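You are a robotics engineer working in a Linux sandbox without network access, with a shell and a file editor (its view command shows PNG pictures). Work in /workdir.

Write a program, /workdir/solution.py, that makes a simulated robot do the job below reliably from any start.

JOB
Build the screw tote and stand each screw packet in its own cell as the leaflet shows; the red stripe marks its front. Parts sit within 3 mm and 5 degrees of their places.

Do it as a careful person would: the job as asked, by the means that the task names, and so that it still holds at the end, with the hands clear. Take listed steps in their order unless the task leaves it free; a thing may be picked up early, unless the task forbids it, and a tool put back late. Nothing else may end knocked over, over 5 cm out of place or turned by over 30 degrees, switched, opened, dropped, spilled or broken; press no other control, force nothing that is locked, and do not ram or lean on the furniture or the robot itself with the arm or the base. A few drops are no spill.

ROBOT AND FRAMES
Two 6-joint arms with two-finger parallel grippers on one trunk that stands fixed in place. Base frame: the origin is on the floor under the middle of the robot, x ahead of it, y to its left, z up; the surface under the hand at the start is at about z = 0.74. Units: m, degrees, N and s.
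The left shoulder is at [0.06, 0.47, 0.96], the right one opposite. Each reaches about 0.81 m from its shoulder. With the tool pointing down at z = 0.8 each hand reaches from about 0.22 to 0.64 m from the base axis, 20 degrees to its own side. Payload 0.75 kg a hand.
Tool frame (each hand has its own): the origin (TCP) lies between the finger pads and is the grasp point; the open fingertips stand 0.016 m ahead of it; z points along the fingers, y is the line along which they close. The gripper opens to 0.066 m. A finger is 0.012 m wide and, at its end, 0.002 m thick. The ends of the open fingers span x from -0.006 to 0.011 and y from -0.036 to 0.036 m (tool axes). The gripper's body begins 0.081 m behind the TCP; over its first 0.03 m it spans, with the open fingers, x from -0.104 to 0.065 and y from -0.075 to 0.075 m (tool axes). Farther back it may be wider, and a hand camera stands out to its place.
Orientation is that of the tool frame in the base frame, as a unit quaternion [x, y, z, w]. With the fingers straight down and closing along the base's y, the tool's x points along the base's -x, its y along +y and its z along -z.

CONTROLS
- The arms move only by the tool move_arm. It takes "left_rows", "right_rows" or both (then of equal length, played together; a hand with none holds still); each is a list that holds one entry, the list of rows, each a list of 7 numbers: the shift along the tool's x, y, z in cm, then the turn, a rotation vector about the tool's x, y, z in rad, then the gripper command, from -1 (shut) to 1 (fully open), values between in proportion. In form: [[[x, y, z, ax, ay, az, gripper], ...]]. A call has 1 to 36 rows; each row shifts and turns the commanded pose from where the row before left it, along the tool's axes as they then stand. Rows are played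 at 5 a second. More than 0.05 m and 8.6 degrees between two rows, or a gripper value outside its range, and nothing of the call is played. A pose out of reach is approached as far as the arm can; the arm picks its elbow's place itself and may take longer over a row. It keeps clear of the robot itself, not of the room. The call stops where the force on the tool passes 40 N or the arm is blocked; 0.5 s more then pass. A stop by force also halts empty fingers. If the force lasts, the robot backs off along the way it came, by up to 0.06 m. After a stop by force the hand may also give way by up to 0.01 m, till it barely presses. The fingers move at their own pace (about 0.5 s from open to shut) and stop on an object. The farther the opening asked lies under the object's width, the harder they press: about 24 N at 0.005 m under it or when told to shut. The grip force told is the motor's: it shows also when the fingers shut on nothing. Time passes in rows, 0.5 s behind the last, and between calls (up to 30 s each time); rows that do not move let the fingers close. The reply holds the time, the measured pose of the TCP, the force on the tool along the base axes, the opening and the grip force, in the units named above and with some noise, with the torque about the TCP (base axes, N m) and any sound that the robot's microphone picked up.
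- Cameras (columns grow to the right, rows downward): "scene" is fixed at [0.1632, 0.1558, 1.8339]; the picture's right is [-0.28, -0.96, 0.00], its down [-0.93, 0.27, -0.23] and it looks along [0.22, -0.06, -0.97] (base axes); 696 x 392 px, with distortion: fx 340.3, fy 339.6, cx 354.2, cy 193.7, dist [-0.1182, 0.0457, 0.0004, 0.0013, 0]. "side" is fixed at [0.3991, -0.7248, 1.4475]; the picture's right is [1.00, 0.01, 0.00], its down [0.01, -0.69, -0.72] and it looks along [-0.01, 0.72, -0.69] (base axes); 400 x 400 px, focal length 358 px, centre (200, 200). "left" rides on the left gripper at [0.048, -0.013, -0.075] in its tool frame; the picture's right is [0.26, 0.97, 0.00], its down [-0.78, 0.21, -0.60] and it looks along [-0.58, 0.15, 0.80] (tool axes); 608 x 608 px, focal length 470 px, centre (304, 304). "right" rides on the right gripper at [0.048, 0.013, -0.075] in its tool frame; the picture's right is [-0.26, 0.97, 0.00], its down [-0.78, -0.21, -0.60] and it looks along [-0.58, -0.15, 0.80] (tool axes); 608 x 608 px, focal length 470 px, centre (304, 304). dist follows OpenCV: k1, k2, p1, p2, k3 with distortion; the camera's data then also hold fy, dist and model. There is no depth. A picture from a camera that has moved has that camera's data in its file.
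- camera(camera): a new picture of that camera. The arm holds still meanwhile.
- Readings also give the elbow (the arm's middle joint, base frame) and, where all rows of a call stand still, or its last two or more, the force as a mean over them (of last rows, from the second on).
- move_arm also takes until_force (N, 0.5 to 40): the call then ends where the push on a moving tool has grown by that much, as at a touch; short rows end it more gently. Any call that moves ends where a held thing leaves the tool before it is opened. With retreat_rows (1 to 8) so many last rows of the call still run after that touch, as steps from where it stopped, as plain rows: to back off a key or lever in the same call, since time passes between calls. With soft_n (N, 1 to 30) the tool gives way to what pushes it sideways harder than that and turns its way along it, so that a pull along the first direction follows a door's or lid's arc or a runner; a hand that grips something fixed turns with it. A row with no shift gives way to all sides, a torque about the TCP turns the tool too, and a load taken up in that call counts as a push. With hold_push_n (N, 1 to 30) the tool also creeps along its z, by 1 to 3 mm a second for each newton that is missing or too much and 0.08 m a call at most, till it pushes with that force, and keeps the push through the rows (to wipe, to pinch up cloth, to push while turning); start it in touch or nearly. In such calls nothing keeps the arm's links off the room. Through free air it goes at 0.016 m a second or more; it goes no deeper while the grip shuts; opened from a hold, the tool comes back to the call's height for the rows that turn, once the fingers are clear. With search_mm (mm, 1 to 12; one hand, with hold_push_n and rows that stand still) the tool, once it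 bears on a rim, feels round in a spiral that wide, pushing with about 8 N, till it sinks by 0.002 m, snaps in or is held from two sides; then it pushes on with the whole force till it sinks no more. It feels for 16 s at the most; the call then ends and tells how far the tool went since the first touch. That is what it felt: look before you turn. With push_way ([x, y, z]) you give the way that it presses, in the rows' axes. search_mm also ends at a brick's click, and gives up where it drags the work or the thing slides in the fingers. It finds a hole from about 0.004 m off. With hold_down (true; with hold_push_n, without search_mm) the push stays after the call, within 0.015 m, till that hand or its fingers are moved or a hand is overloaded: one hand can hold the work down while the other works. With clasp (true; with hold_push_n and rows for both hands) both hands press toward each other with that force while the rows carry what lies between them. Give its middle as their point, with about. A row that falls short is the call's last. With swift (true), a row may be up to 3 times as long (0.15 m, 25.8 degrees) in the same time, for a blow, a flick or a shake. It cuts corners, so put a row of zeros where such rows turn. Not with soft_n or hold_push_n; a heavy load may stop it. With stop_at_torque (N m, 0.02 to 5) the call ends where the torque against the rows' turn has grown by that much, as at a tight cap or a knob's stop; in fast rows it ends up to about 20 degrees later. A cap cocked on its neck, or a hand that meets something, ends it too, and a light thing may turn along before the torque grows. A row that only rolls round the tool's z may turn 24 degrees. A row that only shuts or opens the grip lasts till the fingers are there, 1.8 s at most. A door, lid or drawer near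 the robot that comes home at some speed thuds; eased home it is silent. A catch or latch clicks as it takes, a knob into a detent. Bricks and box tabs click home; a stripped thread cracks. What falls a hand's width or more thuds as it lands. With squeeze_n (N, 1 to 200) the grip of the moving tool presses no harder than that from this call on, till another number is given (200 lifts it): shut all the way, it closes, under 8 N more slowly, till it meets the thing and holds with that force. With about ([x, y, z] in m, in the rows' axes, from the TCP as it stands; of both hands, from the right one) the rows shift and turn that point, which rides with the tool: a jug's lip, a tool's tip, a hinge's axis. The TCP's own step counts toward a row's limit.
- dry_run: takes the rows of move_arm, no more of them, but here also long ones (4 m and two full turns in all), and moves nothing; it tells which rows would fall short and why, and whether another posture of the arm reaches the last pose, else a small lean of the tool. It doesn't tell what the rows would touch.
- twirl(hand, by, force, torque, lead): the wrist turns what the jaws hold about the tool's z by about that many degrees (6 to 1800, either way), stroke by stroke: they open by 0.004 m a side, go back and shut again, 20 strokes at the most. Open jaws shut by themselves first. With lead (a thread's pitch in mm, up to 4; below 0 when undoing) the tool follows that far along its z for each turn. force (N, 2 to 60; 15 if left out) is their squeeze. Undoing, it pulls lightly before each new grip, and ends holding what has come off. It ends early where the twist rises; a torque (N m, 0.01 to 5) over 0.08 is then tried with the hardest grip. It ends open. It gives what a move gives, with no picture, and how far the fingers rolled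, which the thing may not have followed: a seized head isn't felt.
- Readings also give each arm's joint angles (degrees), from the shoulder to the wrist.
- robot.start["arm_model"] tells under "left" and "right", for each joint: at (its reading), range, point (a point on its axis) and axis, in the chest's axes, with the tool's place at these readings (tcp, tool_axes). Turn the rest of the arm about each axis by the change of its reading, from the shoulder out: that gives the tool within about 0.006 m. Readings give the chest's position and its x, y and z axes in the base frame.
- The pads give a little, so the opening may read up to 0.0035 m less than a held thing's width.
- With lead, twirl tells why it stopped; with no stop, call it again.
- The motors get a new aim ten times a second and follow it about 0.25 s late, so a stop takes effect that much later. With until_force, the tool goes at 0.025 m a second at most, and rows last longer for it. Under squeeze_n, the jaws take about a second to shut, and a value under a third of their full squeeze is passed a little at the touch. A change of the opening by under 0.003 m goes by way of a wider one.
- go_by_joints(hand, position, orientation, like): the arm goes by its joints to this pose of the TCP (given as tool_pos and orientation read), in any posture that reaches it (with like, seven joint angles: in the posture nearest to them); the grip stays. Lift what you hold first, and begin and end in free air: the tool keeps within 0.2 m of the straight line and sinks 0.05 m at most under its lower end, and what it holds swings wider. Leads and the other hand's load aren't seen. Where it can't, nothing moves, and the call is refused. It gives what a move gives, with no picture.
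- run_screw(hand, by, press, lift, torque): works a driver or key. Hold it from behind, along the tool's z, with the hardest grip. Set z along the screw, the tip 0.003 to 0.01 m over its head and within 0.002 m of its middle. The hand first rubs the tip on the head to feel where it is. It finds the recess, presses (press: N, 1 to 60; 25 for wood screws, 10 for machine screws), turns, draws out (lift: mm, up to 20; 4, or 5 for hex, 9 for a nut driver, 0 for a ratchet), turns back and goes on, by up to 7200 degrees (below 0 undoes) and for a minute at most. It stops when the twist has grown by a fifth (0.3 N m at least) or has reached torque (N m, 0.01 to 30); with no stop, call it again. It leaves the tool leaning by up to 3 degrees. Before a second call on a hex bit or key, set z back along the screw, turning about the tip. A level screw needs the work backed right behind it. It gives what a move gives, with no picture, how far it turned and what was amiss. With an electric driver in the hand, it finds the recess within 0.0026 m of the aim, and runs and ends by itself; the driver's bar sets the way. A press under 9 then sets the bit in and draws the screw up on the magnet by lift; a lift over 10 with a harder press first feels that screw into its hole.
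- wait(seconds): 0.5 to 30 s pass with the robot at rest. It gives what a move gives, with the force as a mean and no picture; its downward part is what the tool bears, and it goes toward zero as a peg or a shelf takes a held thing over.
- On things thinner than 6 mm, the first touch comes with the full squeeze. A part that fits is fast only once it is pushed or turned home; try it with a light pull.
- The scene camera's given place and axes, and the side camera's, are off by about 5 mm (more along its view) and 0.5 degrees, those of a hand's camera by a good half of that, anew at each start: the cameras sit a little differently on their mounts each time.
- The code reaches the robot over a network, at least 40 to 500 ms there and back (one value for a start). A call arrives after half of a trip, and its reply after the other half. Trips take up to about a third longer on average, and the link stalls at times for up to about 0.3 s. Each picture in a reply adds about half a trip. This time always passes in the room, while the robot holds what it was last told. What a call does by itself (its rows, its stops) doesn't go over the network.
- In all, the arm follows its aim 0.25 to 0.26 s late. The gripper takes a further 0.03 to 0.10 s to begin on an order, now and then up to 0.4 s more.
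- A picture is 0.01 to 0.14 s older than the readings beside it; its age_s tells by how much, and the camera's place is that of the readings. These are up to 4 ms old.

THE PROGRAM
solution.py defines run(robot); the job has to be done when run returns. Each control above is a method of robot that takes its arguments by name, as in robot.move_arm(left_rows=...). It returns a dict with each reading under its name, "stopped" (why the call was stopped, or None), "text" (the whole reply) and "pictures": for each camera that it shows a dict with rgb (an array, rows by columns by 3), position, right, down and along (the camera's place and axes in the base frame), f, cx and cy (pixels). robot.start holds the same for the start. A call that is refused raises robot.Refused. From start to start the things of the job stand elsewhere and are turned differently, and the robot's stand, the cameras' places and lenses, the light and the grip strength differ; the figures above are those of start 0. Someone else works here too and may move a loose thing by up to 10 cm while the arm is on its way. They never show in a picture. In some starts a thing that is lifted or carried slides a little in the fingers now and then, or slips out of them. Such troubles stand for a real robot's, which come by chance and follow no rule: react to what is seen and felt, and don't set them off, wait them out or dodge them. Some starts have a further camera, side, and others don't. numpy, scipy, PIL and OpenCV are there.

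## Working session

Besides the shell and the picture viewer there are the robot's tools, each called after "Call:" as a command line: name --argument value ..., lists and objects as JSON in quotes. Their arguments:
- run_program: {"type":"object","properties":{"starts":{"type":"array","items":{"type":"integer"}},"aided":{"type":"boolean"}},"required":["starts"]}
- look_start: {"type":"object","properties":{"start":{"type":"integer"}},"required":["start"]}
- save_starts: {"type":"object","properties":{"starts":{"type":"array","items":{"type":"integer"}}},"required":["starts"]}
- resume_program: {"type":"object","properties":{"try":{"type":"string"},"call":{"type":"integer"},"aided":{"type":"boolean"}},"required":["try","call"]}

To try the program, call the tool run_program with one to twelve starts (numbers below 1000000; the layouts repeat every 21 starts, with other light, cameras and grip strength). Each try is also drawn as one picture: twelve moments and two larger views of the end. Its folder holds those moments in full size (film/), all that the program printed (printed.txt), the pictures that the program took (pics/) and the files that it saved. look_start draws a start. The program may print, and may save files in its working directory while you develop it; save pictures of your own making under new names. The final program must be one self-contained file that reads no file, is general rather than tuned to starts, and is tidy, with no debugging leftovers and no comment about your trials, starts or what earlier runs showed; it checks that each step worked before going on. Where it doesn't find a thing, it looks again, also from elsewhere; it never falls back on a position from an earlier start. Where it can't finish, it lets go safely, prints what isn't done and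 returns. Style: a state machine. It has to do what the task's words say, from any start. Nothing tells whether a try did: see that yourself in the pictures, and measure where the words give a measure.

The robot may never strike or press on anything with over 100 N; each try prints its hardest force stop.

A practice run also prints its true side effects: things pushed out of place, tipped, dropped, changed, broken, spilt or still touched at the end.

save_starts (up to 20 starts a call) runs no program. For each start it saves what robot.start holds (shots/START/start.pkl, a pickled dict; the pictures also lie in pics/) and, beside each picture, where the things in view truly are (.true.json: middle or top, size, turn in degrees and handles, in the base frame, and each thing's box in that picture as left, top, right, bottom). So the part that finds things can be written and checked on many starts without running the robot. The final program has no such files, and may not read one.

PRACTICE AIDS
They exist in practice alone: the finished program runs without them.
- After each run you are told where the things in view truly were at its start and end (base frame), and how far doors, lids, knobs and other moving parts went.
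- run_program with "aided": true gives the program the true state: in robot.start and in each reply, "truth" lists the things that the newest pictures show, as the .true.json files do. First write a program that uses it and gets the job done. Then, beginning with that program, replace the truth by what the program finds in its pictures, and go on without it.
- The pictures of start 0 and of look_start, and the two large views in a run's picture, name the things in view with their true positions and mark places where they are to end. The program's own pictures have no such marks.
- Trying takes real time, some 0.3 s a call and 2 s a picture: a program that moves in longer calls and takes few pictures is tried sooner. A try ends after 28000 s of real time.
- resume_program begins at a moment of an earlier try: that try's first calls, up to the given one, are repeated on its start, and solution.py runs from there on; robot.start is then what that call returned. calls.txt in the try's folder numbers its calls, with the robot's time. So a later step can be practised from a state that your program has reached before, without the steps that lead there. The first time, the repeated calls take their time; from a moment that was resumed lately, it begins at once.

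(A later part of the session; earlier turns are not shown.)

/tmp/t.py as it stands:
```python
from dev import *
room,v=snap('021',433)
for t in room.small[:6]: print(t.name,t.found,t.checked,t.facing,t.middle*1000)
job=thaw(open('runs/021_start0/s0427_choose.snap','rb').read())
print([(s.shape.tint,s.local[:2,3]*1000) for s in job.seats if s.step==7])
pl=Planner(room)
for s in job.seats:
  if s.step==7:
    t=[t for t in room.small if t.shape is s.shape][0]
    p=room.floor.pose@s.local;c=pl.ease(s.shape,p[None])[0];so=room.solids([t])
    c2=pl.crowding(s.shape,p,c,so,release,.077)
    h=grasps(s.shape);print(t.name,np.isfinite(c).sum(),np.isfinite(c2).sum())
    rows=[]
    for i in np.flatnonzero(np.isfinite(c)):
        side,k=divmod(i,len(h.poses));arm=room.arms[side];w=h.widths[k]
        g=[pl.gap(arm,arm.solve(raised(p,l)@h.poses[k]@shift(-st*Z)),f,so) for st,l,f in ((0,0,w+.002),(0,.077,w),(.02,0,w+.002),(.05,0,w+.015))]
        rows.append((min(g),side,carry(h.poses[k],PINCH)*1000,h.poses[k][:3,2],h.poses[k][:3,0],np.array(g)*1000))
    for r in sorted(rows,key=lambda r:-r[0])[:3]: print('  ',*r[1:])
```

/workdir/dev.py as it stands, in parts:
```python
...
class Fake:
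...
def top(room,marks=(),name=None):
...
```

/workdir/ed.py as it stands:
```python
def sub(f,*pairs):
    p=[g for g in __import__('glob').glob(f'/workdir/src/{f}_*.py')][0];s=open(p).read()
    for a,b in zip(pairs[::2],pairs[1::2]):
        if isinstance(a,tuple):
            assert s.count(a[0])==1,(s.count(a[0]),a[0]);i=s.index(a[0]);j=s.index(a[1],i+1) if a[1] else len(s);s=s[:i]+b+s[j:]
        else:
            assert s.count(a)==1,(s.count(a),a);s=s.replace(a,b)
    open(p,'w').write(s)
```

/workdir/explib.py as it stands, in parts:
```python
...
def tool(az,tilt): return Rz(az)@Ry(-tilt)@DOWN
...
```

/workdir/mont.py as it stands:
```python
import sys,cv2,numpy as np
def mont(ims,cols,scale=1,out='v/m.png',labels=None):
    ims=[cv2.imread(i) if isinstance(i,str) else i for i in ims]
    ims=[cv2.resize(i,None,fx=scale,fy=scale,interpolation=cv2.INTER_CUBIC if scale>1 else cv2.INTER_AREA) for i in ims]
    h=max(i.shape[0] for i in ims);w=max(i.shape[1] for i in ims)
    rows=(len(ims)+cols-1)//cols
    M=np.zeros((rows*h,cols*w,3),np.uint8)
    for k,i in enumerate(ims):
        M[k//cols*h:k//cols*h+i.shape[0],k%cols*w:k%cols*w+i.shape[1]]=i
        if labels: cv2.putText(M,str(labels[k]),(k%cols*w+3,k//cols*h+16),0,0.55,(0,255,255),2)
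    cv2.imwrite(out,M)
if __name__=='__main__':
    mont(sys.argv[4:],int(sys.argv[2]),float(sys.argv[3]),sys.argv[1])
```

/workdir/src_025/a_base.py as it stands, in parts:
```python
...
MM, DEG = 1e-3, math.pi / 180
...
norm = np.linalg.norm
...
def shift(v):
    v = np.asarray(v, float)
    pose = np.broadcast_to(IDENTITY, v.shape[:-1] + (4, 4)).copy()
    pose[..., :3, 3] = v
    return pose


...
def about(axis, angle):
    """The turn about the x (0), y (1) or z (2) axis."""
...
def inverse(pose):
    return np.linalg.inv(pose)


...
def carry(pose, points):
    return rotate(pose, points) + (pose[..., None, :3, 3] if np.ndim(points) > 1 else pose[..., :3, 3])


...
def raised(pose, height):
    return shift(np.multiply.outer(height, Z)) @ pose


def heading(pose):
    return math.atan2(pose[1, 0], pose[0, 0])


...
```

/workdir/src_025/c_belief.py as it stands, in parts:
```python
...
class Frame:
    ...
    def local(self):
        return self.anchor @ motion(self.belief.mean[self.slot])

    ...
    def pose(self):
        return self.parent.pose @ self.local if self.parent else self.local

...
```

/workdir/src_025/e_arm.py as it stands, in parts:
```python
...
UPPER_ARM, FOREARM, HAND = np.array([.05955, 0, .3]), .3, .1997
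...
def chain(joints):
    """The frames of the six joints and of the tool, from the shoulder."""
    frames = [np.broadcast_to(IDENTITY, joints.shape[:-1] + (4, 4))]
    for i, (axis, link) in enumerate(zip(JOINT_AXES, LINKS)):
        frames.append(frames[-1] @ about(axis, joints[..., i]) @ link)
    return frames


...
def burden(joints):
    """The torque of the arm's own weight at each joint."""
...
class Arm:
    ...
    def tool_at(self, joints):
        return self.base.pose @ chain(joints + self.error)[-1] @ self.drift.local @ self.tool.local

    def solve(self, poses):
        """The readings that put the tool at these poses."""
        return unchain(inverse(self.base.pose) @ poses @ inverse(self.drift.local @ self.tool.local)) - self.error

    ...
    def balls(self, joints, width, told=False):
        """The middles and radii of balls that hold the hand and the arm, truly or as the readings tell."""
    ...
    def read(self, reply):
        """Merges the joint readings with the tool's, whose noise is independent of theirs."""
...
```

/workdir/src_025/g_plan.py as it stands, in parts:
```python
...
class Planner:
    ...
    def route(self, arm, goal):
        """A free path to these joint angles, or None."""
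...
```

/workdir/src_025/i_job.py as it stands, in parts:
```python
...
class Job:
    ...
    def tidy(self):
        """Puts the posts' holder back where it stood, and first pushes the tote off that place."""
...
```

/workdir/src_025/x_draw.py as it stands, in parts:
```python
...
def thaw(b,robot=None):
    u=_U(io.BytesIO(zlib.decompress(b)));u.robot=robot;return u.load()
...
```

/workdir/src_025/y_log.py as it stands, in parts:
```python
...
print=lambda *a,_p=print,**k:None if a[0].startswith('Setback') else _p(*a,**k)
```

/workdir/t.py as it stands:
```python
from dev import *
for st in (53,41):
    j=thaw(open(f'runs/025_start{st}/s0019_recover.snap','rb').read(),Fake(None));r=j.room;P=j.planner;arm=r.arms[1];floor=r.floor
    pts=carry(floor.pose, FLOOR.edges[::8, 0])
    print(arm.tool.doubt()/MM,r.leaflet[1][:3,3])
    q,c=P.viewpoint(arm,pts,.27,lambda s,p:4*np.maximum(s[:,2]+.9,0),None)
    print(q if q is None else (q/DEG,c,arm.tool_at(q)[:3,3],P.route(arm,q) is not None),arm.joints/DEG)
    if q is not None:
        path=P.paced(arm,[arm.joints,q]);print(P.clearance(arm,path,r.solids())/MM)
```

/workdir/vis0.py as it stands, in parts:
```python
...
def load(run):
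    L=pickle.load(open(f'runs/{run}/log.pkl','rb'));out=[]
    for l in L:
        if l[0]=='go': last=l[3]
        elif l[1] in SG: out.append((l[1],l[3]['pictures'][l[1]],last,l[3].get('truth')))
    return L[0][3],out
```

```bash
cd /workdir && python3 - <<'E'
from ed import sub
sub('g',"arm.balls(joints, width, True)[0], .11) - .012)","arm.balls(joints, width, True)[0], .125) - .012)")
E
python3 t.py; cat src/c_belief.py src/d_vision.py
```

```text
[11.08 13.2   6.78 52.7  47.97 64.93] [0.69 0.25 0.74]
(array([ 73.83,  46.21,  60.63, -63.62,  42.03, -90.59]), np.float64(1.4081279874893875), array([0.36, 0.14, 0.94]), True) [-55.5  -21.61 113.97   0.01  87.58  -0.81]
[62. 62. 62. 62. 62. 62. 62. 62. 62. 62. 62. 62. 62. 62. 62. 62. 62. 62. 62. 62. 62. 62. 62. 62. 62. 62. 62. 62. 62. 62. 62. 62. 62. 62. 62. 62. 62.]
[11.08 13.19  6.77 52.7  47.97 64.93] [0.65 0.18 0.74]
(array([ 60.14,  47.5 ,  47.35,  -0.09,  55.15, 105.17]), np.float64(0.5262495444385996), array([0.39, 0.1 , 0.92]), True) [-54.81 -21.66 114.01  -0.11  87.58   0.2 ]
[62.   62.   62.   62.   62.   62.   62.   62.   62.   62.   62.   62.   62.   62.   62.   62.   62.   62.   62.   62.   62.   62.   62.   62.   62.   62.   62.   62.   61.54]
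# ---------------------------------------------------------------------------------------------
# What is believed about the room and the robot: an extended Kalman filter over a tree of frames
# ---------------------------------------------------------------------------------------------

class Belief:
    def __init__(self):
        self.mean = np.zeros(0)
        self.cov = np.zeros((0, 0))

    def add(self, sigmas):
        start = len(self.mean)
        self.mean = np.r_[self.mean, np.zeros(6)]
        self.cov = np.pad(self.cov, (0, 6))
        self.cov[start:, start:] = np.diag(sigmas ** 2)
        return slice(start, start + 6)

    def fade(self, slot, keep, sigmas):
        """Keeps that share of what is known of a variable."""
        self.mean[slot] *= keep
        self.cov[slot] *= keep
        self.cov[:, slot] *= keep
        self.cov[slot, slot] += np.diag(sigmas ** 2) * (1 - keep ** 2)

    def measure(self, jacobian, residual, sigmas):
        cross = self.cov @ jacobian.T
        gain = cross @ np.linalg.inv(jacobian @ cross + np.diag(np.square(sigmas)))
        self.mean += gain @ residual
        self.cov -= gain @ cross.T
        self.cov = (self.cov + self.cov.T) / 2


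class Frame:
    """An uncertain pose within its parent frame, or within the room where it has none."""

    def __init__(self, belief, parent, anchor, sigmas):
        self.belief, self.parent, self.anchor = belief, parent, anchor
        self.slot = belief.add(sigmas)

    @property
    def local(self):
        return self.anchor @ motion(self.belief.mean[self.slot])

    @property
    def pose(self):
        return self.parent.pose @ self.local if self.parent else self.local

    def inherited(self):
        return self.parent.jacobian() if self.parent else np.zeros((6, len(self.belief.mean)))

    def jacobian(self):
        """How the frame moves in the room with each variable of the belief."""
        out = self.inherited()
        out[:, self.slot] += adjoint(self.pose)
        return out

    def relative_jacobian(self, other):
        return adjoint(inverse(self.pose)) @ (self.jacobian() - (other.jacobian() if other else 0))

    def doubt(self, other=None):
        """The standard deviations of the pose against another frame."""
        jacobian = self.relative_jacobian(other)
        return np.sqrt(np.abs(np.diag(jacobian @ self.belief.cov @ jacobian.T)))

    def reset(self, parent, local, sigmas):
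        self.parent, self.anchor = parent, local
        self.belief.fade(self.slot, 0, sigmas)

    def attach(self, parent):
        """From now on the frame moves with this parent."""
        pose, change, belief = self.pose, self.relative_jacobian(parent), self.belief
        belief.cov[self.slot] = change @ belief.cov
        belief.cov[:, self.slot] = belief.cov @ change.T
        belief.mean[self.slot] = 0
        self.parent, self.anchor = parent, inverse(parent.pose) @ pose if parent else pose

    def loosen(self, sigmas, pivot=None):
        """Allows for a move of unknown direction, in the frame's own axes or those of a pivot."""
        root = np.diag(sigmas) if pivot is None else adjoint(inverse(self.pose) @ pivot) * sigmas
        self.belief.cov[self.slot, self.slot] += root @ root.T

    def relabel(self, step):
        """Moves the frame by a known step in its own axes."""
        self.attach(self.parent)
        change, cov = adjoint(inverse(step)), self.belief.cov
        cov[self.slot] = change @ cov[self.slot]
        cov[:, self.slot] = cov[:, self.slot] @ change.T
        self.anchor = self.anchor @ step

    def pin(self, other, pose, sigmas, pivot=None):
        """Takes in that the frame is at this pose, which is tied to the other frame."""
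        change = np.eye(6) if pivot is None else adjoint(inverse(pivot) @ self.pose)
        self.belief.measure(change @ self.relative_jacobian(other), change @ offset(self.pose, pose), sigmas)


class Thing(Frame):
    def __init__(self, belief, shape):
        super().__init__(belief, None, IDENTITY, spread(1, 1))
        self.shape, self.name = shape, shape.name
        self.found = False      # its place is known at least roughly
        self.checked = False    # a hand's camera has seen it there
        self.astray = False     # it has gone missing, and may have fallen over
        self.seat = None        # its place on the tote, once it sits there
        self.facing = np.zeros(len(shape.facings))      # votes for each way round

    @property
    def middle(self):
        return carry(self.pose, self.shape.middle)

    @property
    def facing_known(self):
        return len(self.facing) == 1 or self.facing[0] - self.facing[1:].max() >= 1


class Solids:
    """The boxes of some shapes at some poses."""

    def __init__(self, placed):
        placed = list(placed)
        poses = np.concatenate([pose @ shift(shape.boxes[:, 0]) for shape, pose in placed] + [np.zeros((0, 4, 4))])
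        self.half = np.concatenate([shape.boxes[:, 1] for shape, _ in placed] + [np.zeros((0, 3))])
        self.middle, self.inward = poses[:, :3, 3], inverse(poses)
        self.extent = dot(np.abs(poses[:, :3, :3]), self.half[:, None])

    @classmethod
    def of(cls, things):
        return cls((thing.shape, thing.pose) for thing in things)

    def near(self, points, margin):
        return ((self.middle - self.extent < points.max(0) + margin) &
                (self.middle + self.extent > points.min(0) - margin)).all(1)

    def distance(self, points, limit=.08):
        """From each point to the nearest box, up to a limit; below zero inside one."""
        flat = points.reshape(-1, 3)
        near = self.near(flat, limit)
        beyond = np.abs(carry(self.inward[near], flat)) - self.half[near, None]
        outside = np.maximum(beyond, 0)
        distance = np.sqrt(dot(outside, outside)) + np.minimum(beyond.max(-1), 0)
        return distance.min(0, initial=limit).reshape(points.shape[:-1])

    def hide(self, eye, points):
        """Which of the points lie behind a box as seen from the eye."""
        near = self.near(np.vstack([points, eye]), 0)
        start, half = carry(self.inward[near], eye)[:, None], self.half[near, None] - .3 * MM
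        way = carry(self.inward[near], points) - start + 1e-12
        first, second = (-half - start) / way, (half - start) / way
        enter, leave = np.minimum(first, second).max(-1), np.maximum(first, second).min(-1)
        return (np.maximum(enter, 0) < np.minimum(leave, 1)).any(0)
# ---------------------------------------------------------------------------------------------
# Pictures
# ---------------------------------------------------------------------------------------------

DIRECTIONS = 8


def sample(image, pixels, how=cv2.INTER_LINEAR):
    flat = pixels.reshape(len(pixels), -1, 2).astype(np.float32)
    values = cv2.remap(image, flat, None, how, borderMode=cv2.BORDER_REPLICATE)
    return values.reshape(pixels.shape[:-1] + image.shape[2:])


def some(count, most):
    return np.unique(np.linspace(0, count - 1, min(count, most)).astype(int))


def anneal(guesses, rate, shake, blurs, count):
    """Random search: rates the guesses ever more sharply and breeds new ones from the best."""
    for blur in blurs[:-1]:
        best = guesses[np.argsort(-rate(guesses, blur))[:count // 25]]
        guesses = np.concatenate([best, shake(np.repeat(best, 24, 0), blur)])
    scores = rate(guesses, blurs[-1])
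    return guesses[scores.argmax()], scores.max()


class View:
    """One picture with its camera, its tints and its edges."""

    def __init__(self, picture, frame):
        self.frame = frame
        self.focal = np.array([picture['f'], picture.get('fy', picture['f'])])
        self.centre = np.array([picture['cx'], picture['cy']]) - .5
        self.distortion = picture.get('dist')
        self.raw = cv2.GaussianBlur(np.asarray(picture['rgb'], np.float32), (0, 0), .7)
        self.limit = np.array(self.raw.shape[1::-1]) - 1
        self.covered = np.pad(np.zeros(self.limit[::-1] - 5, np.uint8), 3, constant_values=1)

    def cover(self, points, margin, mask=None):
        """Marks the outline of these points as hidden."""
        local = carry(inverse(self.frame.pose), points)
        if local[:, 2].max() > .01:
            local[:, 2] = np.maximum(local[:, 2], .004)
            hull = cv2.convexHull(self.project(local).round().astype(np.int32))
            mask = self.covered if mask is None else mask
            cv2.fillConvexPoly(mask, hull, 1)
            cv2.polylines(mask, [hull], True, 1, max(1, 2 * margin))

    def cover_balls(self, centres, radii):
        local = carry(inverse(self.frame.pose), centres)
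        for point, radius in zip(local, radii):
            if point[2] > .4 * norm(point):
                size = self.focal[0] * radius * norm(point) / point[2] ** 2
                cv2.circle(self.covered, self.project(point).round().astype(int), int(size) + 2, 1, -1)

    def balance(self, table_points):
        """Scales the colours so that the table, which shows at these points, gets its usual grey."""
        pixels = self.pixels(table_points)
        pixels = pixels[self.shows(pixels)]
        colours = sample(self.raw, pixels) if len(pixels) > 30 else self.raw[::8, ::8].reshape(-1, 3)
        grey = colours[np.ptp(colours, axis=1) <= .3 * colours.max(1)]
        table = np.median(grey, 0) if len(grey) > 10 else np.array([120, 128, 131])
        self.image = (self.raw * [.47, .5, .515] / np.maximum(table, 10)).astype(np.float32)
        hue, self.saturation, self.value = cv2.split(cv2.cvtColor(self.image, cv2.COLOR_RGB2HSV))
        self.hue = (hue + 30) % 360 - 30
        self.tints = np.array([(self.hue > low) & (self.hue < high) & (self.saturation > least) & (self.value > .07)
                               for low, high, least in TINTS.values()])

    def tint(self, name):
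        return self.tints[list(TINTS).index(name)]

    def edge_distance(self):
        """For each direction, how far each pixel is from an edge that runs that way."""
        image = np.sqrt(self.image)
        along_x, along_y = cv2.Sobel(image, -1, 1, 0), cv2.Sobel(image, -1, 0, 1)
        strongest = (along_x ** 2 + along_y ** 2).argmax(2)[..., None]
        along_x, along_y = (np.take_along_axis(g, strongest, 2)[..., 0] * 1000 for g in (along_x, along_y))
        least = max(45, 3.2 * np.median(np.hypot(along_x, along_y)[::4, ::4]))
        edges = cv2.Canny(along_x.astype(np.int16), along_y.astype(np.int16), least, 1.8 * least, L2gradient=True) > 0
        direction = np.arctan2(along_y[edges], along_x[edges]) * DIRECTIONS / math.pi
        fields = []
        for i in range(DIRECTIONS):
            blank = np.ones(edges.shape, np.uint8)
            blank[edges] = np.abs((direction - i + DIRECTIONS / 2) % DIRECTIONS - DIRECTIONS / 2) > .9
            fields.append(cv2.distanceTransform(blank, cv2.DIST_L2, 3))
        return np.minimum(fields, 1000)

    def project(self, local):
        flat = local[..., :2] / np.maximum(local[..., 2:], 1e-3)
        if self.distortion is not None:
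            k1, k2, p1, p2, k3 = self.distortion
            flat = np.clip(flat, -2, 2)
            square = dot(flat, flat)[..., None]
            skew = 2 * (flat @ [p2, p1])[..., None]
            flat = flat * (1 + square * (k1 + square * (k2 + square * k3)) + skew) + square * [p2, p1]
        return flat * self.focal + self.centre

    def pixels(self, points):
        return self.project(carry(inverse(self.frame.pose), points))

    def ground(self, pixels, height):
        """Where the rays through these pixels meet a level."""
        matrix = np.array([[self.focal[0], 0, self.centre[0]], [0, self.focal[1], self.centre[1]], [0, 0, 1]])
        distortion = None if self.distortion is None else np.array(self.distortion, float)
        flat = cv2.undistortPoints(np.array(pixels, float).reshape(-1, 1, 2), matrix, distortion)[:, 0]
        pose = self.frame.pose
        rays = rotate(pose, np.c_[flat, np.ones(len(flat))])
        return pose[:3, 3] + rays * ((height - pose[2, 3]) / np.minimum(rays[:, 2], -1e-3))[:, None]

    def index(self, pixels):
        whole = np.clip(pixels + .5, 0, self.limit).astype(np.intp)
        return whole[..., 1], whole[..., 0]

    def shows(self, pixels):
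        return self.covered[self.index(pixels)] == 0

    def nearness(self, pixels, normals, blur):
        """One on an edge that runs across the normal, falling to zero away from it."""
        direction = np.round(np.arctan2(normals[..., 1], normals[..., 0]) * DIRECTIONS / math.pi).astype(int)
        return 1 / (1 + (self.edge_distance[(direction % DIRECTIONS, *self.index(pixels))] / blur) ** 2)

    def outline(self, shape, poses, chosen=slice(None)):
        """A shape's edge points in the camera's axes, their normals in the picture, whether they
        face the camera, and on which side the shape lies (zero where it is on both)."""
        local = inverse(self.frame.pose) @ poses
        edges, radius = shape.edges[chosen], shape.radius[chosen]
        points, tangents = carry(local, edges[:, 0]), rotate(local, edges[:, 1])
        sight = unit(inverse(local)[..., None, :3, 3] - edges[:, 0])
        across = unit(np.cross(tangents, points))
        first, second = dot(sight, edges[:, 2]), dot(sight, edges[:, 3])
        most, least = np.maximum(first, second), np.minimum(first, second)
        distinct = least * 6 * MM * self.focal[0] > np.minimum(2.5 * points[..., 2], 1.2)
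        faces = (most > .05) & ((least < 0) | distinct) | (radius != 0)
        faces &= (np.abs(dot(sight, edges[:, 1])) < .96) & (points[..., 2] > .02)
        side = np.sign(dot(across, rotate(local, edges[:, 2] + edges[:, 3]))) * (least < 0) + np.sign(radius)
        return points + radius[:, None] * across, unit(across[..., :2]), faces, side

    def visible(self, shape, pose, solids):
        """The numbers of the edge points that nothing hides."""
        points, _, faces, _ = self.outline(shape, pose)
        chosen = np.flatnonzero(faces & self.shows(self.project(points)))
        camera = self.frame.pose
        return chosen[~solids.hide(camera[:3, 3], carry(camera, points[chosen]))]

    def painted(self, thing, others):
        """The share of a thing that should show, and the share of that which has its tint."""
        points = carry(thing.pose, thing.shape.paint)
        pixels = self.pixels(points)
        shown = self.shows(pixels) & ~others.hide(self.frame.pose[:3, 3], points)
        right = self.tints[(thing.shape.paint_tint, *self.index(pixels))]
        return shown.mean(), right[shown].sum() / max(shown.sum(), 1)

    def groove(self, pose, solids):
        """Above zero if a groove shows on the +x face of a post at this pose, below zero if none does."""
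        eye = self.frame.pose[:3, 3]
        sight = unit(carry(inverse(pose), eye) - [.011, 0, .03])
        total = 0
        for rims, along, weight in ((grid([11], (-3.5, 3.5), range(5, 42, 4)), Z, 2.5 * sight[0] - .3),
                                    (grid((7.7, 8.6, 9.5), (-3.5, 3.5), [POST_TOP]), X, min(sight[2] - .4, .5))):
            points = carry(pose, rims * MM)
            pixels = self.pixels(points)
            normals = unit(self.pixels(points + rotate(pose, along) * MM) - pixels)[:, ::-1] * [1, -1]
            distance, found = self.trace(pixels, normals, 2, .035)
            shown = self.shows(pixels) & ~solids.hide(eye, points)
            total += np.clip(weight, 0, 1) * np.mean(shown * ((found & (np.abs(distance) < 1.2)) - .35))
        return 2 * total

    def trace(self, pixels, normals, reach, least=.017):
        """How far along each normal the nearest clear edge lies, and whether there is one."""
        steps = np.arange(-reach - 1, reach + 1.1, .5)
        line = pixels[:, None] + steps[:, None] * normals[:, None]
        sideways = (normals[:, ::-1] * [1, -1])[:, None]
        profile = sum(sample(self.image, line + k * sideways, cv2.INTER_CUBIC) for k in (-1.2, 0, 1.2)) / 3
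        slope = norm(profile[:, 2:] - profile[:, :-2], axis=2)
        before, here, after = slope[:, :-2], slope[:, 1:-1], slope[:, 2:]
        contrast = here / (norm(profile[:, 2:-2], axis=2) + .25)
        peak = (here >= before) & (here >= after) & (contrast > least)
        merit = peak * np.sqrt(np.minimum(contrast, .12)) * np.exp(-(steps[2:-2] / reach) ** 2)
        best = np.arange(len(pixels)), merit.argmax(1)
        bend = np.minimum(before[best] - 2 * here[best] + after[best], -1e-9)
        return steps[2:-2][best[1]] + np.clip(.25 * (before[best] - after[best]) / bend, -.25, .25), peak[best]

    def search(self, shape, guesses, taken, tumble=False, count=750):
        """The best pose of a shape near any of the guesses, and its score. Taken pixels tell nothing."""
        edges, dabs = some(len(shape.edges), 170), some(len(shape.paint), 70)
        pixel = np.median(norm(guesses[:, :3, 3] - self.frame.pose[:3, 3], axis=1)) / self.focal[0]
        unknown = (self.covered | taken) > 0

        def rate(poses, blur):
            points, normals, faces, side = self.outline(shape, poses, edges)
            pixels = self.project(points)
            weight = faces * (.5 + .5 * np.abs(side))
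            near = np.where(unknown[self.index(pixels)], .3, self.nearness(pixels, normals, blur))
            at = self.index(self.pixels(carry(poses, shape.paint[dabs])))
            filled = np.where(unknown[at], .35, self.tints[(shape.paint_tint[dabs], *at)])
            return dot(near, weight) / (weight.sum(1) + 1e-9) * filled.mean(1)

        def shake(poses, blur):
            steps = RANDOM.normal(size=(len(poses), 6)) * blur * pixel * (1 if tumble else np.array([1, 1, 0, 0, 0, 1]))
            arm = rotate(poses, shape.corners - shape.middle)
            steps[:, 3:] /= np.sqrt((dot(arm, arm)[..., None] - arm ** 2).max(1))
            middle = carry(poses, shape.middle)
            return shift(middle) @ motion(steps) @ shift(-middle) @ poses

        first = max(2.5, .14 * shape.size / pixel)
        return anneal(guesses, rate, shake, np.geomspace(first, 1.2, 9 if tumble else 5), count)


class Fit:
    """Fits the edges of some things to one picture, within what the belief allows."""

    def __init__(self, view, things, scenery):
        self.view, self.things, self.belief = view, things, view.frame.belief
        self.scenery = [thing for thing in scenery if thing not in things]
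        self.start = self.belief.mean.copy()
        jacobian = np.vstack([thing.relative_jacobian(view.frame) for thing in things])
        values, vectors = np.linalg.eigh(jacobian @ self.belief.cov @ jacobian.T)
        sigmas = np.sqrt(np.maximum(values, 1e-12))
        self.root = (vectors * sigmas).reshape(len(things), 6, -1)
        self.gain = self.belief.cov @ jacobian.T @ vectors / sigmas
        self.state = np.zeros(len(values))      # in standard deviations
        self.cov = np.eye(len(values))
        self.shares = {thing: (0, 0.0) for thing in things}
        self.count, self.quality = 0, 0.0
        try:
            if self.select() and self.capture():
                self.refine()
        finally:
            self.belief.mean = self.start.copy()

    def move_to(self, state):
        self.state = state
        self.belief.mean = self.start + self.gain @ state

    def select(self):
        solids = Solids.of(self.scenery + self.things)
        self.chosen = [self.view.visible(thing.shape, thing.pose, solids) for thing in self.things]
        self.count = sum(map(len, self.chosen))
        return self.count >= 10

    def flow(self, thing, root, points):
        """The pixels of points in the camera's axes, and how they move with the state."""
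        local = inverse(self.view.frame.pose) @ thing.pose
        axes = local[:3, :3].T[:, None]
        moves = np.concatenate([axes + 0 * points, np.cross(axes, points - local[:3, 3])])
        pixels = self.view.project(points)
        return pixels, np.moveaxis(self.view.project(points + 1e-5 * moves) - pixels, 0, -1) / 1e-5 @ root

    def edges(self):
        rows = []
        for number, (thing, root, chosen) in enumerate(zip(self.things, self.root, self.chosen)):
            points, normals, _, side = self.view.outline(thing.shape, thing.pose, chosen)
            segment = thing.shape.segment[chosen]
            rows.append((*self.flow(thing, root, points), normals, side, np.bincount(segment)[segment],
                         points[:, 2], np.full(len(chosen), number)))
        return map(np.concatenate, zip(*rows))

    def dabs(self):
        rows, camera, solids = [], self.view.frame.pose, Solids.of(self.scenery)
        for thing, root in zip(self.things, self.root):
            points = carry(thing.pose, thing.shape.paint)
            shown = self.view.shows(self.view.pixels(points)) & ~solids.hide(camera[:3, 3], points)
            rows.append((*self.flow(thing, root, carry(inverse(camera), points[shown])), thing.shape.paint_tint[shown]))
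        return map(np.concatenate, zip(*rows))

    def capture(self):
        """Searches for the rough fit, where the doubt spans more than a few pixels."""
        pixels, flow, normals = (a[some(len(a), 130)] for a in itertools.islice(self.edges(), 3))
        _, spans, ways = np.linalg.svd(np.einsum('ni,nik->nk', normals, flow) / math.sqrt(len(flow)), False)
        if spans[0] < 1.3:
            return True
        spans, ways = spans[:8], ways[:8]
        spots, spot_flow, tints = (a[some(len(a), 60)] for a in self.dabs())
        flow, spot_flow = flow @ ways.T, spot_flow @ ways.T

        def rate(states, blur):
            near = self.view.nearness(pixels + np.tensordot(states, flow, (1, 2)), normals, blur).mean(1)
            filled = self.view.tints[(tints, *self.view.index(spots + np.tensordot(states, spot_flow, (1, 2))))]
            return near + .5 * filled.sum(1) / (len(tints) + 3) - .004 * dot(states, states)

        def shake(states, blur):
            return states + RANDOM.normal(size=states.shape) * np.minimum(.5 * blur / (spans + 1e-9), .5)

        first = max(2.0, min(spans[0] / 3, 12))
        guesses = RANDOM.normal(size=(3000 if spans[0] > 5 else 750, len(spans))) * np.minimum(spans / first, 1.2)
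        guesses[0] = 0
        best, _ = anneal(guesses, rate, shake, np.geomspace(first, 1.5, 3 + int(2.5 * math.log(first))), 750)
        self.move_to(best @ ways)
        return self.select()

    def refine(self):
        for reach in (3.5, 2.5, 2, 2):
            pixels, flow, normals, side, peers, depth, owner = self.edges()
            distance, found = self.view.trace(pixels, normals, reach)
            swell = .25 * side[:, None] * (owner[:, None] == np.arange(len(self.things)))
            slopes = np.c_[np.einsum('ni,nik->nk', normals, flow), swell]
            state = np.r_[self.state, np.zeros(len(self.things))]
            wanted = distance + slopes @ state
            trust = found / (.4 ** 2 + peers * (.2 ** 2 + (.06 * MM * self.view.focal[0] / depth) ** 2))
            for scale in (reach / 2, reach / 3, reach / 4):
                weight = trust / (1 + ((wanted - slopes @ state) / scale) ** 2)
                cov = np.linalg.inv(np.eye(len(state)) + slopes.T * weight @ slopes)
                state = cov @ (slopes.T @ (weight * wanted))
            self.move_to(state[:len(self.state)])
        self.cov = cov[:len(self.state), :len(self.state)]
        good = found & (np.abs(wanted - slopes @ state) < np.maximum(.8, .25 * MM * self.view.focal[0] / depth))
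        self.quality = good.mean()
        self.shares = {thing: ((owner == i).sum(), good[owner == i].sum() / max((owner == i).sum(), 1))
                       for i, thing in enumerate(self.things)}

    @property
    def merit(self):
        return self.quality - .003 * self.state @ self.state

    def accept(self):
        self.belief.mean = self.start + self.gain @ self.state
        self.belief.cov -= self.gain @ (np.eye(len(self.cov)) - self.cov) @ self.gain.T
        self.belief.cov = (self.belief.cov + self.belief.cov.T) / 2
```

```bash
cd /workdir && W=170 ./lg 025_start50 826 866 'STATE|TROUBLE|move|PLAN|REPLY|purple'
```

```text
[827 1384] sight@827 purple packet 0.60 [784.78 -361.86 740 ]
[827 1384] fit@827 purple packet n93 q0.90 z2 [0.3 -0.2 -0.4 -0 -0.1 0.6]
[827 1384] PLAN purple packet right from [785 -362 773.] to [390 -200 740.] lean 45 45 at [0 9 54.] w 0.052000000000000005 final False (np.float64(13.3), np.int64(1)) 0.5
[827 1384] STATE pick purple packet
[828 1388] move right rows13 to [729.9 -352.6 839.5] err [-0.3 0 3.4] dq [0.02 -0.42 0.18 0.04 0.12 -0.07] w 0.0659
[830 1389] fit@830 purple packet n51 q1.00 z3 [-0.6 0.2 -0.5 -0.1 0.1 -0.3]
[832 1391] move right rows1 to [730.3 -351.2 839.4] err [0.5 1.3 3.4] dq [0.06 -0.31 0.06 0.07 -0.16 -0.15] w 0.063
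[833 1392] move right rows1 to [728.7 -352.8 837 ] err [-1.1 -0.3 1.1] dq [0.04 -0.22 0.03 0.46 0.53 -0.25] w 0.063
[834 1394] move right rows6 to [748.3 -355 815 ] err [-1.2 0.4 -1.2] dq [0.07 0.01 0.03 0.36 0.34 -0.16] w 0.063
[835 1396] move right rows4 to [762.9 -358.5 800.2] err [-2.2 -0.7 -0.6] dq [-0.02 -0.53 1.12 -0.34 -0.37 0.43] w 0.063
[836 1397] move right rows1 to [764.2 -356.7 799.3] err [-0.9 1.1 -1.6] dq [0.13 0.04 0.2 -0.33 -0.07 0.24] w 0.063
[837 1398] move right rows1 to [765.7 -357.3 805.6] err [0.6 0.4 4.8] dq [0.01 -0.43 0.02 0.19 0.13 -0.04] w 0.063
[838 1400] move right rows1 to [766.7 -357.9 804.5] err [1.7 -0.1 3.7] dq [-0.08 -0.2 -0.09 -0.02 -0.28 -0.24] w 0.063
[839 1401] move right rows1 to [762.4 -358.2 796.1] err [-2.6 -0.4 -4.8] dq [0.04 0.07 0.51 -0.04 0.12 0.02] w 0.063
[840 1402] move right rows1 to [765.4 -356.9 805 ] err [0.4 0.9 4.2] dq [0.02 -0.43 0.1 0.39 0.03 -0.34] w 0.063
[840 1402] TROUBLE the fingers do not get around the purple packet ['pick', 'pick']
[840 1402] STATE recover purple packet
[842 1405] move right rows6 to [728.4 -353.3 839.1] err [-1.3 -0.7 0.2] dq [-0.01 -0.33 0.66 -0.58 -0.27 0.47] w 0.0659
[842 1405] STATE choose purple packet
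[843 1405] PLAN purple packet right from [785 -362 773.] to [390 -200 740.] lean 45 45 at [0 9 54.] w 0.052000000000000005 final False (np.float64(13.3), np.int64(1)) 0.4
[843 1405] STATE pick purple packet
[844 1408] move right rows3 to [729.5 -353.1 834.2] err [-0.3 -0.6 -1.8] dq [-0 0.17 -0.04 -0.13 0.14 0.21] w 0.0659
[846 1408] fit@846 purple packet n51 q1.00 z1 [-0.3 0 -0.2 0 0.2 -0.2]
[848 1412] move right rows5 to [750.1 -355.2 815.5] err [0.6 0.1 -0.7] dq [-0 0.2 -0.25 -0 0.01 0.13] w 0.063
[849 1413] move right rows4 to [764.6 -357.8 800.9] err [-0.4 -0.1 0.2] dq [0 -0.14 0.25 -0.09 -0.09 0.07] w 0.063
[851 1417] move right rows5 to [763.7 -358.6 820.6] err [-1 -0.8 -5.6] dq [-0.06 0.5 -0.14 0.24 0.16 -0.17] w 0.0522
[851 1417] STATE set_down purple packet
[852 1419] REPLY {'stopped': 'stopped in row 6 (right hand): the arm was blocked; the commanded pose is now the measured one', 'stopped in row 6 (right hand)': 'the arm w
[852 1419] TROUBLE the right arm stopped: stopped in row 6 (right hand): the arm was blocked; the commanded pose is now the measured one ['set_down', 'put', 'travel', 're
[852 1419] STATE recover purple packet
[854 1422] move right rows5 to [740.1 -357.5 837 ] err [-0.6 -0.4 -4.7] dq [-0.02 0.47 -0.16 0.08 0.1 0.06] w 0.0522
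[854 1422] STATE set_down purple packet
[855 1426] move right rows11 to [487.6 -332.6 823.2] err [-0.9 0.5 -3.3] dq [0.03 0.36 -0.03 0.24 -0.21 -0.02] w 0.0522
[857 1426] fit@857 purple packet n50 q0.90 z28 [0.1 -3.8 1.3 -4.2 -0.2 -0.8]
[858 1428] move right rows4 to [488 -333.2 803.8] err [-0.9 0.3 -3.2] dq [-0 0.43 -0.2 0.45 -0.02 -0.24] w 0.0522
[859 1430] move right rows2 to [488.8 -332.8 801.8] err [-0.1 0.8 0.8] dq [0.06 -0.1 -0.06 0.18 0.06 -0.45] w 0.0522
[861 1433] move right rows6 to [470 -306.3 840.7] err [1.4 1 1.1] dq [-0.04 -0.12 -0.11 -0.07 -0.26 0.09] w 0.063
[861 1433] STATE choose purple packet
[862 1433] PLAN purple packet right from [500 -349 773.] to [382 -56 758.] lean 0 0 at [0 -9 60.] w 0.052000000000000005 final True (np.float64(3.7), np.int64(0)) 0.2s
[862 1433] STATE pick purple packet
[863 1436] move right rows9 to [501.7 -354.9 863.1] err [-1.3 -0.4 0.6] dq [-0.01 -0.34 0.45 0 -0.21 -0.19] w 0.063
[866 1438] fit@866 purple packet n57 q0.98 z1 [0 0.6 -0.2 -0.2 0.2 0.6]
```

```bash
cd /workdir && grep -m1 REPLY runs/025_start50/log.txt | cut -c1-700; sed -n '849,853p' runs/025_start50/calls.txt | cut -c1-300; cat > t.py <<'E'
from dev import *
d='runs/025_start50'
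j=thaw(open(d+'/s0851_set_down.snap','rb').read(),Fake(None));a=j.room.arms[1];print(a.joints/DEG,a.tool.pose[:3,3],a.command/DEG)
path=j.planner.route(a,a.solve(raised(j.move.target,.025)@inverse(a.held.local)));print(np.c_[path/DEG,a.tool_at(path)[:,:3,3]*1000][:9])
j=thaw(open(d+'/s0852_recover.snap','rb').read(),Fake(None));a=j.room.arms[1];print(a.joints/DEG,a.tool.pose[:3,3]*1000)
im=top(j.room)
b=cv2.imread(d+'/o0843.jpg');c=cv2.resize(cv2.imread(d+'/o0846.jpg'),(404,392))
cv2.imwrite('v/a.png',np.vstack([im,np.hstack([b,c])]))
E
python3 t.py
```

```text
[852 1419] REPLY {'stopped': 'stopped in row 6 (right hand): the arm was blocked; the commanded pose is now the measured one', 'stopped in row 6 (right hand)': 'the arm was blocked; the commanded pose is now the measured one'} time_s: 1419.1 | left_tool_pos: [0.3873, 0.0666, 0.8892] | left_orientation: [0.999, -0.018, 0.023, 0.016] | left_wrist_force: [-0.7, 1.0, 0.4] | left_ft_torque: [-0.01, 0.05, 0.02] | left_width: 0.0544 | left_grip_force: 0.0 | left_joint angles: [51.3, 34.8, 0.0, 71.4, -1.0, 70.7, -130.5] | left_elbow: [0.198, 0.2
849 1415.0 s move_arm
850 1417.0 s move_arm
851 1419.1 s move_arm
852 1419.9 s go_by_joints
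853 1421.9 s move_arm
[  13.73   60.95   46.83  -29.69   32.22 -135.89] [ 0.76 -0.36  0.82] [  13.75   58.72   46.39  -29.89   32.08 -135.88]
[[  13.72   59.86   46.37  -28.72   33.59 -137.1   764.31 -358.78  833.89]
 [  13.72   57.69   45.44  -26.77   36.35 -139.51  764.48 -358.83  860.52]
 [  13.78   55.5    45.72  -24.15   38.65 -138.53  759.79 -356.7   878.56]
 [  13.9    54.41   47.68  -21.84   39.06 -132.87  751.65 -352.78  874.66]
 [  14.02   53.32   49.65  -19.54   39.48 -127.22  743.21 -348.79  870.96]
 [  14.14   52.24   51.62  -17.23   39.9  -121.56  734.49 -344.75  867.49]
 [  14.26   51.15   53.58  -14.93   40.32 -115.92  725.51 -340.66  864.26]
 [  14.38   50.07   55.54  -12.62   40.73 -110.28  716.28 -336.52  861.26]
 [  14.5    48.98   57.5   -10.32   41.15 -104.64  706.8  -332.35  858.5 ]]
[  13.76   58.88   48.2   -21.71   39.22 -133.  ] [ 740.72 -357.09  816.67]
```

View /workdir/v/a.png

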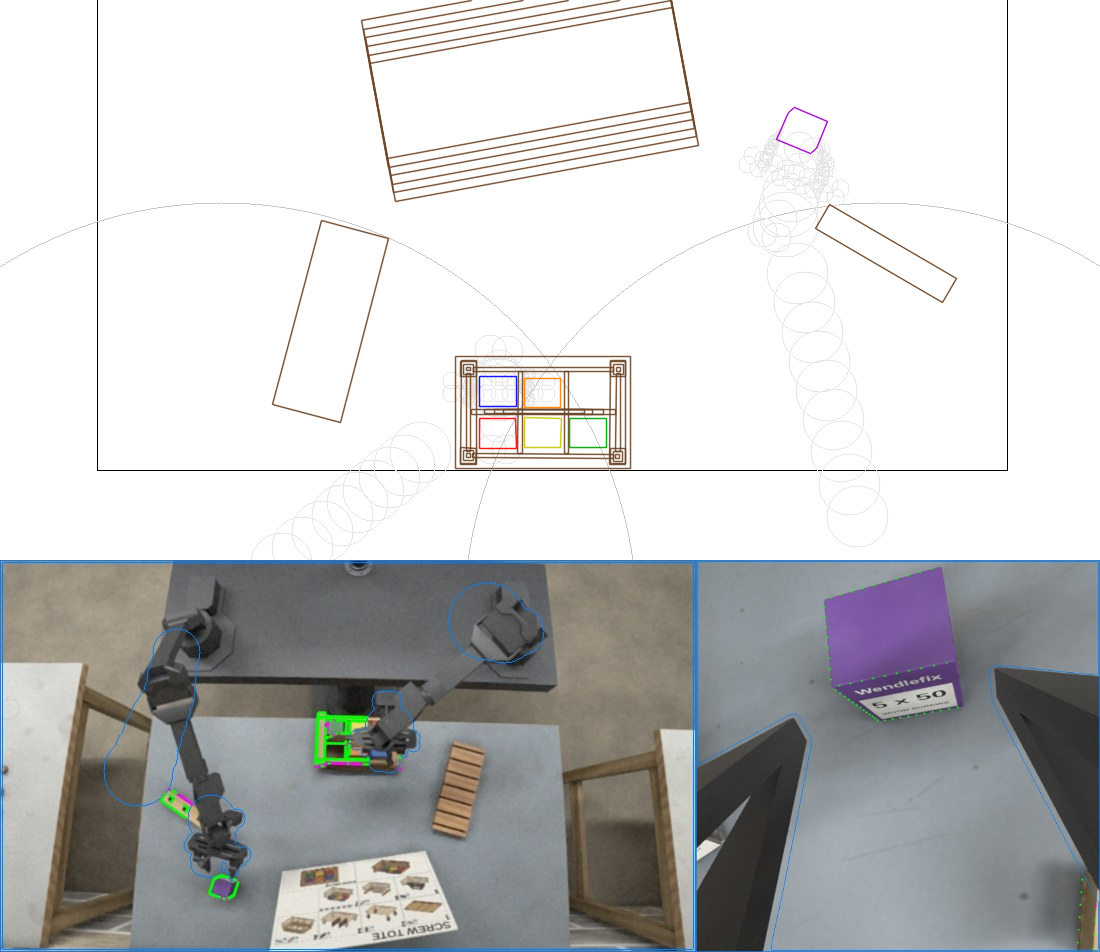

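```bash
cd /workdir && python3 - <<'E'
from ed import sub
sub('e',"carry(base @ frames[2], steps * FOREARM * X),","carry(base @ frames[3], (steps - 1) * FOREARM * X),")
E
cat > t.py <<'E'
from dev import *
R=[]
for d in glob.glob('runs/02[35]*'):
    for m in pickle.load(open(d+'/moves.pkl','rb')):
        side,n,q0,goal,c,way,q1,held,rows,last=m
        R.append((burden(q0)[1],burden(goal)[1],(goal-q0)[1]/DEG,(q1-goal)[1]/DEG,way[1],bool(held),held and 'packet' in held or False,int(d.split('start')[1]),n,rows))
R=np.array(R,float)
for lo,hi in itertools.pairwise([0,5,7,8,9,9.5,10,10.5,11,12]):
    k=(R[:,1]>lo)&(R[:,1]<hi)&(R[:,4]<0)
    if k.any(): print(lo,hi,k.sum(),R[k,3].mean().round(2),R[k,3].max().round(2), 'packet',(k&(R[:,6]>0)).sum(),R[k&(R[:,6]>0),3].mean().round(2))
k=(R[:,0]>10.2)&(R[:,2]<-3);print(R[k][np.argsort(-R[k,0])][:14])
print(burden(np.array([13.73,60.95,46.83,-29.69,32.22,-135.89])*DEG))
E
python3 t.py 2>/dev/null
```

```text
0 5 512 0.34 2.65 packet 19 0.29
5 7 850 0.03 2.17 packet 59 0.16
7 8 755 -0.06 0.81 packet 86 0.08
8 9 668 -0.09 1.38 packet 164 0.07
9 9.5 89 0.0 0.83 packet 23 0.2
[]
[ 0.    9.29  3.59  0.13  0.3  -0.  ]
```

```bash
cd /workdir && cat > t.py <<'E'
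from dev import *
R=[]
for d in glob.glob('runs/02[235]*'):
    for m in pickle.load(open(d+'/moves.pkl','rb')):
        side,n,q0,goal,c,way,q1,held,rows=m[:9]
        R.append((burden(q0)[1],norm(chain(q0)[-1][:2,3]),q0[1]/DEG,(goal-q0)[1]/DEG,(q1-goal)[1]/DEG,bool(held),held and 'packet' in held or False,int(d.split('start')[1]),n,rows))
R=np.array(R,float)
k=(R[:,3]<-1.5)&(R[:,5]>0);print(R[k][np.argsort(-R[k,1])][:16])
E
python3 t.py 2>/dev/null
export OMP_NUM_THREADS=1 OPENBLAS_NUM_THREADS=1; for d in runs/025_start4[1-5] runs/025_start50; do ls $d/s*make_room.snap|head -1; done | xargs -P2 -n1 python3 t_dry.py
```

```text
[[  9.43   0.72  58.89 -40.47   1.21   1.     1.    24.   667.    16.  ]
 [  9.46   0.72  61.21  -2.54   0.22   1.     1.    24.   666.     5.  ]
 [  9.43   0.72  60.32  -2.52   0.61   1.     1.    45.   663.     5.  ]
 [  9.39   0.72  58.4  -42.58   0.47   1.     1.    45.   664.    18.  ]
 [  9.33   0.71  63.02  -2.57   0.5    1.     1.    50.   851.     5.  ]
 [  9.44   0.71  62.09  -2.64  -0.08   1.     0.    34.   181.     5.  ]
 [  9.38   0.71  59.32 -14.5    0.76   1.     0.    34.   183.    15.  ]
 [  9.51   0.7   63.83  -2.44   0.21   1.     1.    45.   749.     5.  ]
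 [  9.46   0.7   61.61 -31.37   0.07   1.     1.    45.   750.    17.  ]
 [  9.25   0.7   62.51  -2.67  -0.04   1.     0.    25.   189.     5.  ]
 [  9.2    0.7   59.81 -17.36   0.15   1.     0.    25.   190.    34.  ]
 [  9.25   0.7   62.9   -2.71  -0.33   1.     0.    47.   197.     5.  ]
 [  9.2    0.7   59.86 -21.7    0.33   1.     0.    47.   198.    19.  ]
 [  9.21   0.7   60.15  -2.81  -0.32   1.     0.    44.   285.     5.  ]
 [  9.16   0.69  58.88  -2.13   0.47   1.     1.    50.   854.     5.  ]
 [  9.13   0.69  57.22 -24.48   0.36   1.     1.    50.   855.    11.  ]]
42 posR raiL5 raiR holL floL15 posR posR posR15 posL divL divL lonL lonL shoL shoL30 hanL raiR15 raiL15 purR greR redR30 bluR30* bluL15 yelR oraR push[65.  0.] push[70.  0.] holL | open 0 real~25min cpu41
41 posR posR posL raiL raiR greR holL floL posR posR posL posL15 divL divL lonL lonL shoL shoL30 hanL raiR15 raiL15 redR30 bluR30* bluL15 yelR purR30* purR oraR15* oraR greR push[65.  0.] push[70.  0.] holL | open 0 real~27min cpu43
44 posL posL posR raiL holR floR15 posL posR posL posL45 divL divL15 lonL lonL15 shoL shoR15 shoL hanL15 raiR15 raiL15 yelR15 bluR30* bluL15 oraR greR purR30* purR redR push[90.  0.] push[90.  0.] holR | open 0 real~24min cpu43
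43 posL raiR raiL5 yelR holL floL15 posR1/0 posR15 posL posL divL divL lonL lonL shoL shoL30 hanL raiR15 raiL15 bluR30* bluL15 redR30* redL15 greR purR oraR45* oraL15 yelR push[70.  0.] push[70.  0.] holL | open 0 real~26min cpu47
45 raiR raiL greR15 holL floL15 posL posL posL15 posL30 divL divL lonL lonL15 shoL shoL30 hanL raiR15 raiL15 redR30* redL30 yelR15 oraR30* oraL30* oraL purR46* purR bluR45* bluL15 greR push[90.  0.] push[90.  0.] holL | open 0 real~27min cpu42
50 posL raiL raiR holR15 floL30 floL15 posL posR posR posL divL divL shoL lonL shoL30 lonL hanL raiR15 raiL15 greR yelR redR30 oraR30* oraR bluR30* bluL15 purR45* purR push[90.  0.] push[90.  0.] holR15 | open 0 real~24min cpu42
```

```bash
cd /workdir && cat > t.py <<'E'
from dev import *
first=True
for d in sorted(glob.glob('runs/025*'))[:11]:
    n0=int(os.path.basename(sorted(glob.glob(d+'/s*tidy.snap'))[0])[1:5]);out={};floor=None;pre={}
    for f in sorted(glob.glob(d+'/v*.snap')):
        n=int(os.path.basename(f)[1:5])
        if n<n0-330: continue
        room,_,pic=thaw(open(f,'rb').read());T=pic['truth']
        if first and T: print(T[0]);first=False
        fl=[t for t in T if t['name']=='tote floor']
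        if not fl: continue
        F=shift(fl[0]['middle'])@about(2,fl[0]['turn']*DEG)
        for t in T:
            if 'packet' in t['name'] and abs(t['middle'][2]-.791)<.001:
                p=carry(inverse(F),np.array(t['middle']))/MM;out[t['name'][:3]]=(p[0],p[1],(t['turn']-fl[0]['turn']+90)%180-90)
                if n<=n0: pre=dict(out)
    j=thaw(open(sorted(glob.glob(d+'/s*.snap'))[-1],'rb').read(),Fake(None))
    print(d[14:],'true',' '.join(f'{k} {v[0]:.1f},{v[1]:.1f},{v[2]:.0f}' for k,v in sorted(out.items())))
    print('   bel ',' '.join(f'{t.name[:3]} {t.local[0,3]/MM:.1f},{t.local[1,3]/MM:.1f},{heading(t.local)/DEG:.0f}' for t in sorted(j.room.small[:6],key=lambda t:t.name)))
E
python3 t.py 2>&1 | cut -c1-260
```

```text
{'name': 'tote floor', 'centre': [0.341, 0.015, 0.749], 'size': [0.25, 0.16, 0.018], 'yaw': -89.0, 'tilt': 0, 'foot_top_z': [0.74, 0.758]}
Traceback (most recent call last):
  File "/workdir/t.py", line 12, in <module>
    F=shift(fl[0]['middle'])@about(2,fl[0]['turn']*DEG)
            ~~~~~^^^^^^^^^^
KeyError: 'middle'
```

```bash
cd /workdir && sed -i "s/\['middle'\]/['centre']/g; s/\['turn'\]/['yaw']/g; s/first=True/first=False/" t.py && python3 t.py 2>&1 | cut -c1-200
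```

```text
41 true red -68.1,-30.6,0 yel 1.0,-30.1,0
   bel  blu -64.7,29.5,-0 gre 65.5,-29.1,0 ora 0.0,28.9,0 pur 66.0,29.0,-0 red -65.0,-28.8,0 yel -0.5,-28.4,0
42 true red -68.0,-30.4,1 yel -1.0,-29.1,0
   bel  blu -64.2,29.7,0 gre 64.6,-29.0,-0 ora 0.0,29.1,0 pur 65.8,29.4,0 red -66.8,-28.8,1 yel -0.4,-28.6,0
43 true gre 67.1,-29.7,-1 red -69.5,-29.7,-1 yel -1.5,-29.1,0
   bel  blu -66.0,30.2,0 gre 64.4,-29.1,-0 ora -0.1,29.4,0 pur 64.7,28.9,-0 red -65.0,-28.8,-0 yel -1.2,-28.9,-0
44 true red -67.5,-29.8,1 yel -2.5,-30.0,0
   bel  blu -65.3,28.8,0 gre 65.5,-29.1,0 ora -1.2,28.3,-0 pur 65.2,29.7,-1 red -66.7,-29.1,0 yel -0.5,-28.9,0
45 true red -71.5,-30.8,0 yel -1.3,-32.1,0
   bel  blu -64.9,28.5,0 gre 64.7,-29.0,-1 ora 0.7,28.6,-0 pur 65.6,28.5,-1 red -65.4,-30.1,0 yel -0.6,-29.4,0
47 true red -67.0,-31.0,0 yel -0.0,-31.0,0
   bel  blu -65.2,30.0,-0 gre 65.1,-28.8,-0 ora 0.8,28.8,-0 pur 65.8,29.7,-0 red -65.3,-29.0,-0 yel 0.1,-28.8,0
48 true red -65.4,-31.5,1 yel 0.6,-30.0,0
   bel  blu -65.8,30.0,1 gre 65.3,-28.8,0 ora -0.8,29.0,-0 pur 65.4,29.0,0 red -65.7,-29.2,0 yel -0.0,-28.9,-0
49 true gre 64.0,-29.0,0 red -69.1,-30.6,1 yel -0.0,-30.0,1
   bel  blu -64.9,28.6,-0 gre 65.5,-28.8,-0 ora -0.1,29.1,-0 pur 64.5,28.9,-0 red -65.7,-29.2,-0 yel -0.4,-28.6,1
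50 true red -64.9,-33.3,2 yel 0.1,-31.0,0
   bel  blu -64.6,30.2,0 gre 64.6,-28.9,0 ora -1.1,28.3,0 pur 65.1,29.1,-0 red -65.5,-29.5,1 yel -0.7,-28.6,-0
51 true red -64.4,-31.4,1 yel 2.6,-30.9,1
   bel  blu -65.6,29.2,-0 gre 65.6,-28.9,-1 ora -0.6,28.9,0 pur 65.3,29.6,0 red -65.1,-28.7,0 yel -0.4,-28.5,-0
52 true red -70.5,-28.2,-1 yel 0.6,-32.0,1
   bel  blu -65.0,29.0,-0 gre 64.6,-28.9,-0 ora -0.4,29.7,-0 pur 65.2,29.9,-0 red -64.9,-28.6,-0 yel 1.0,-29.4,1
```

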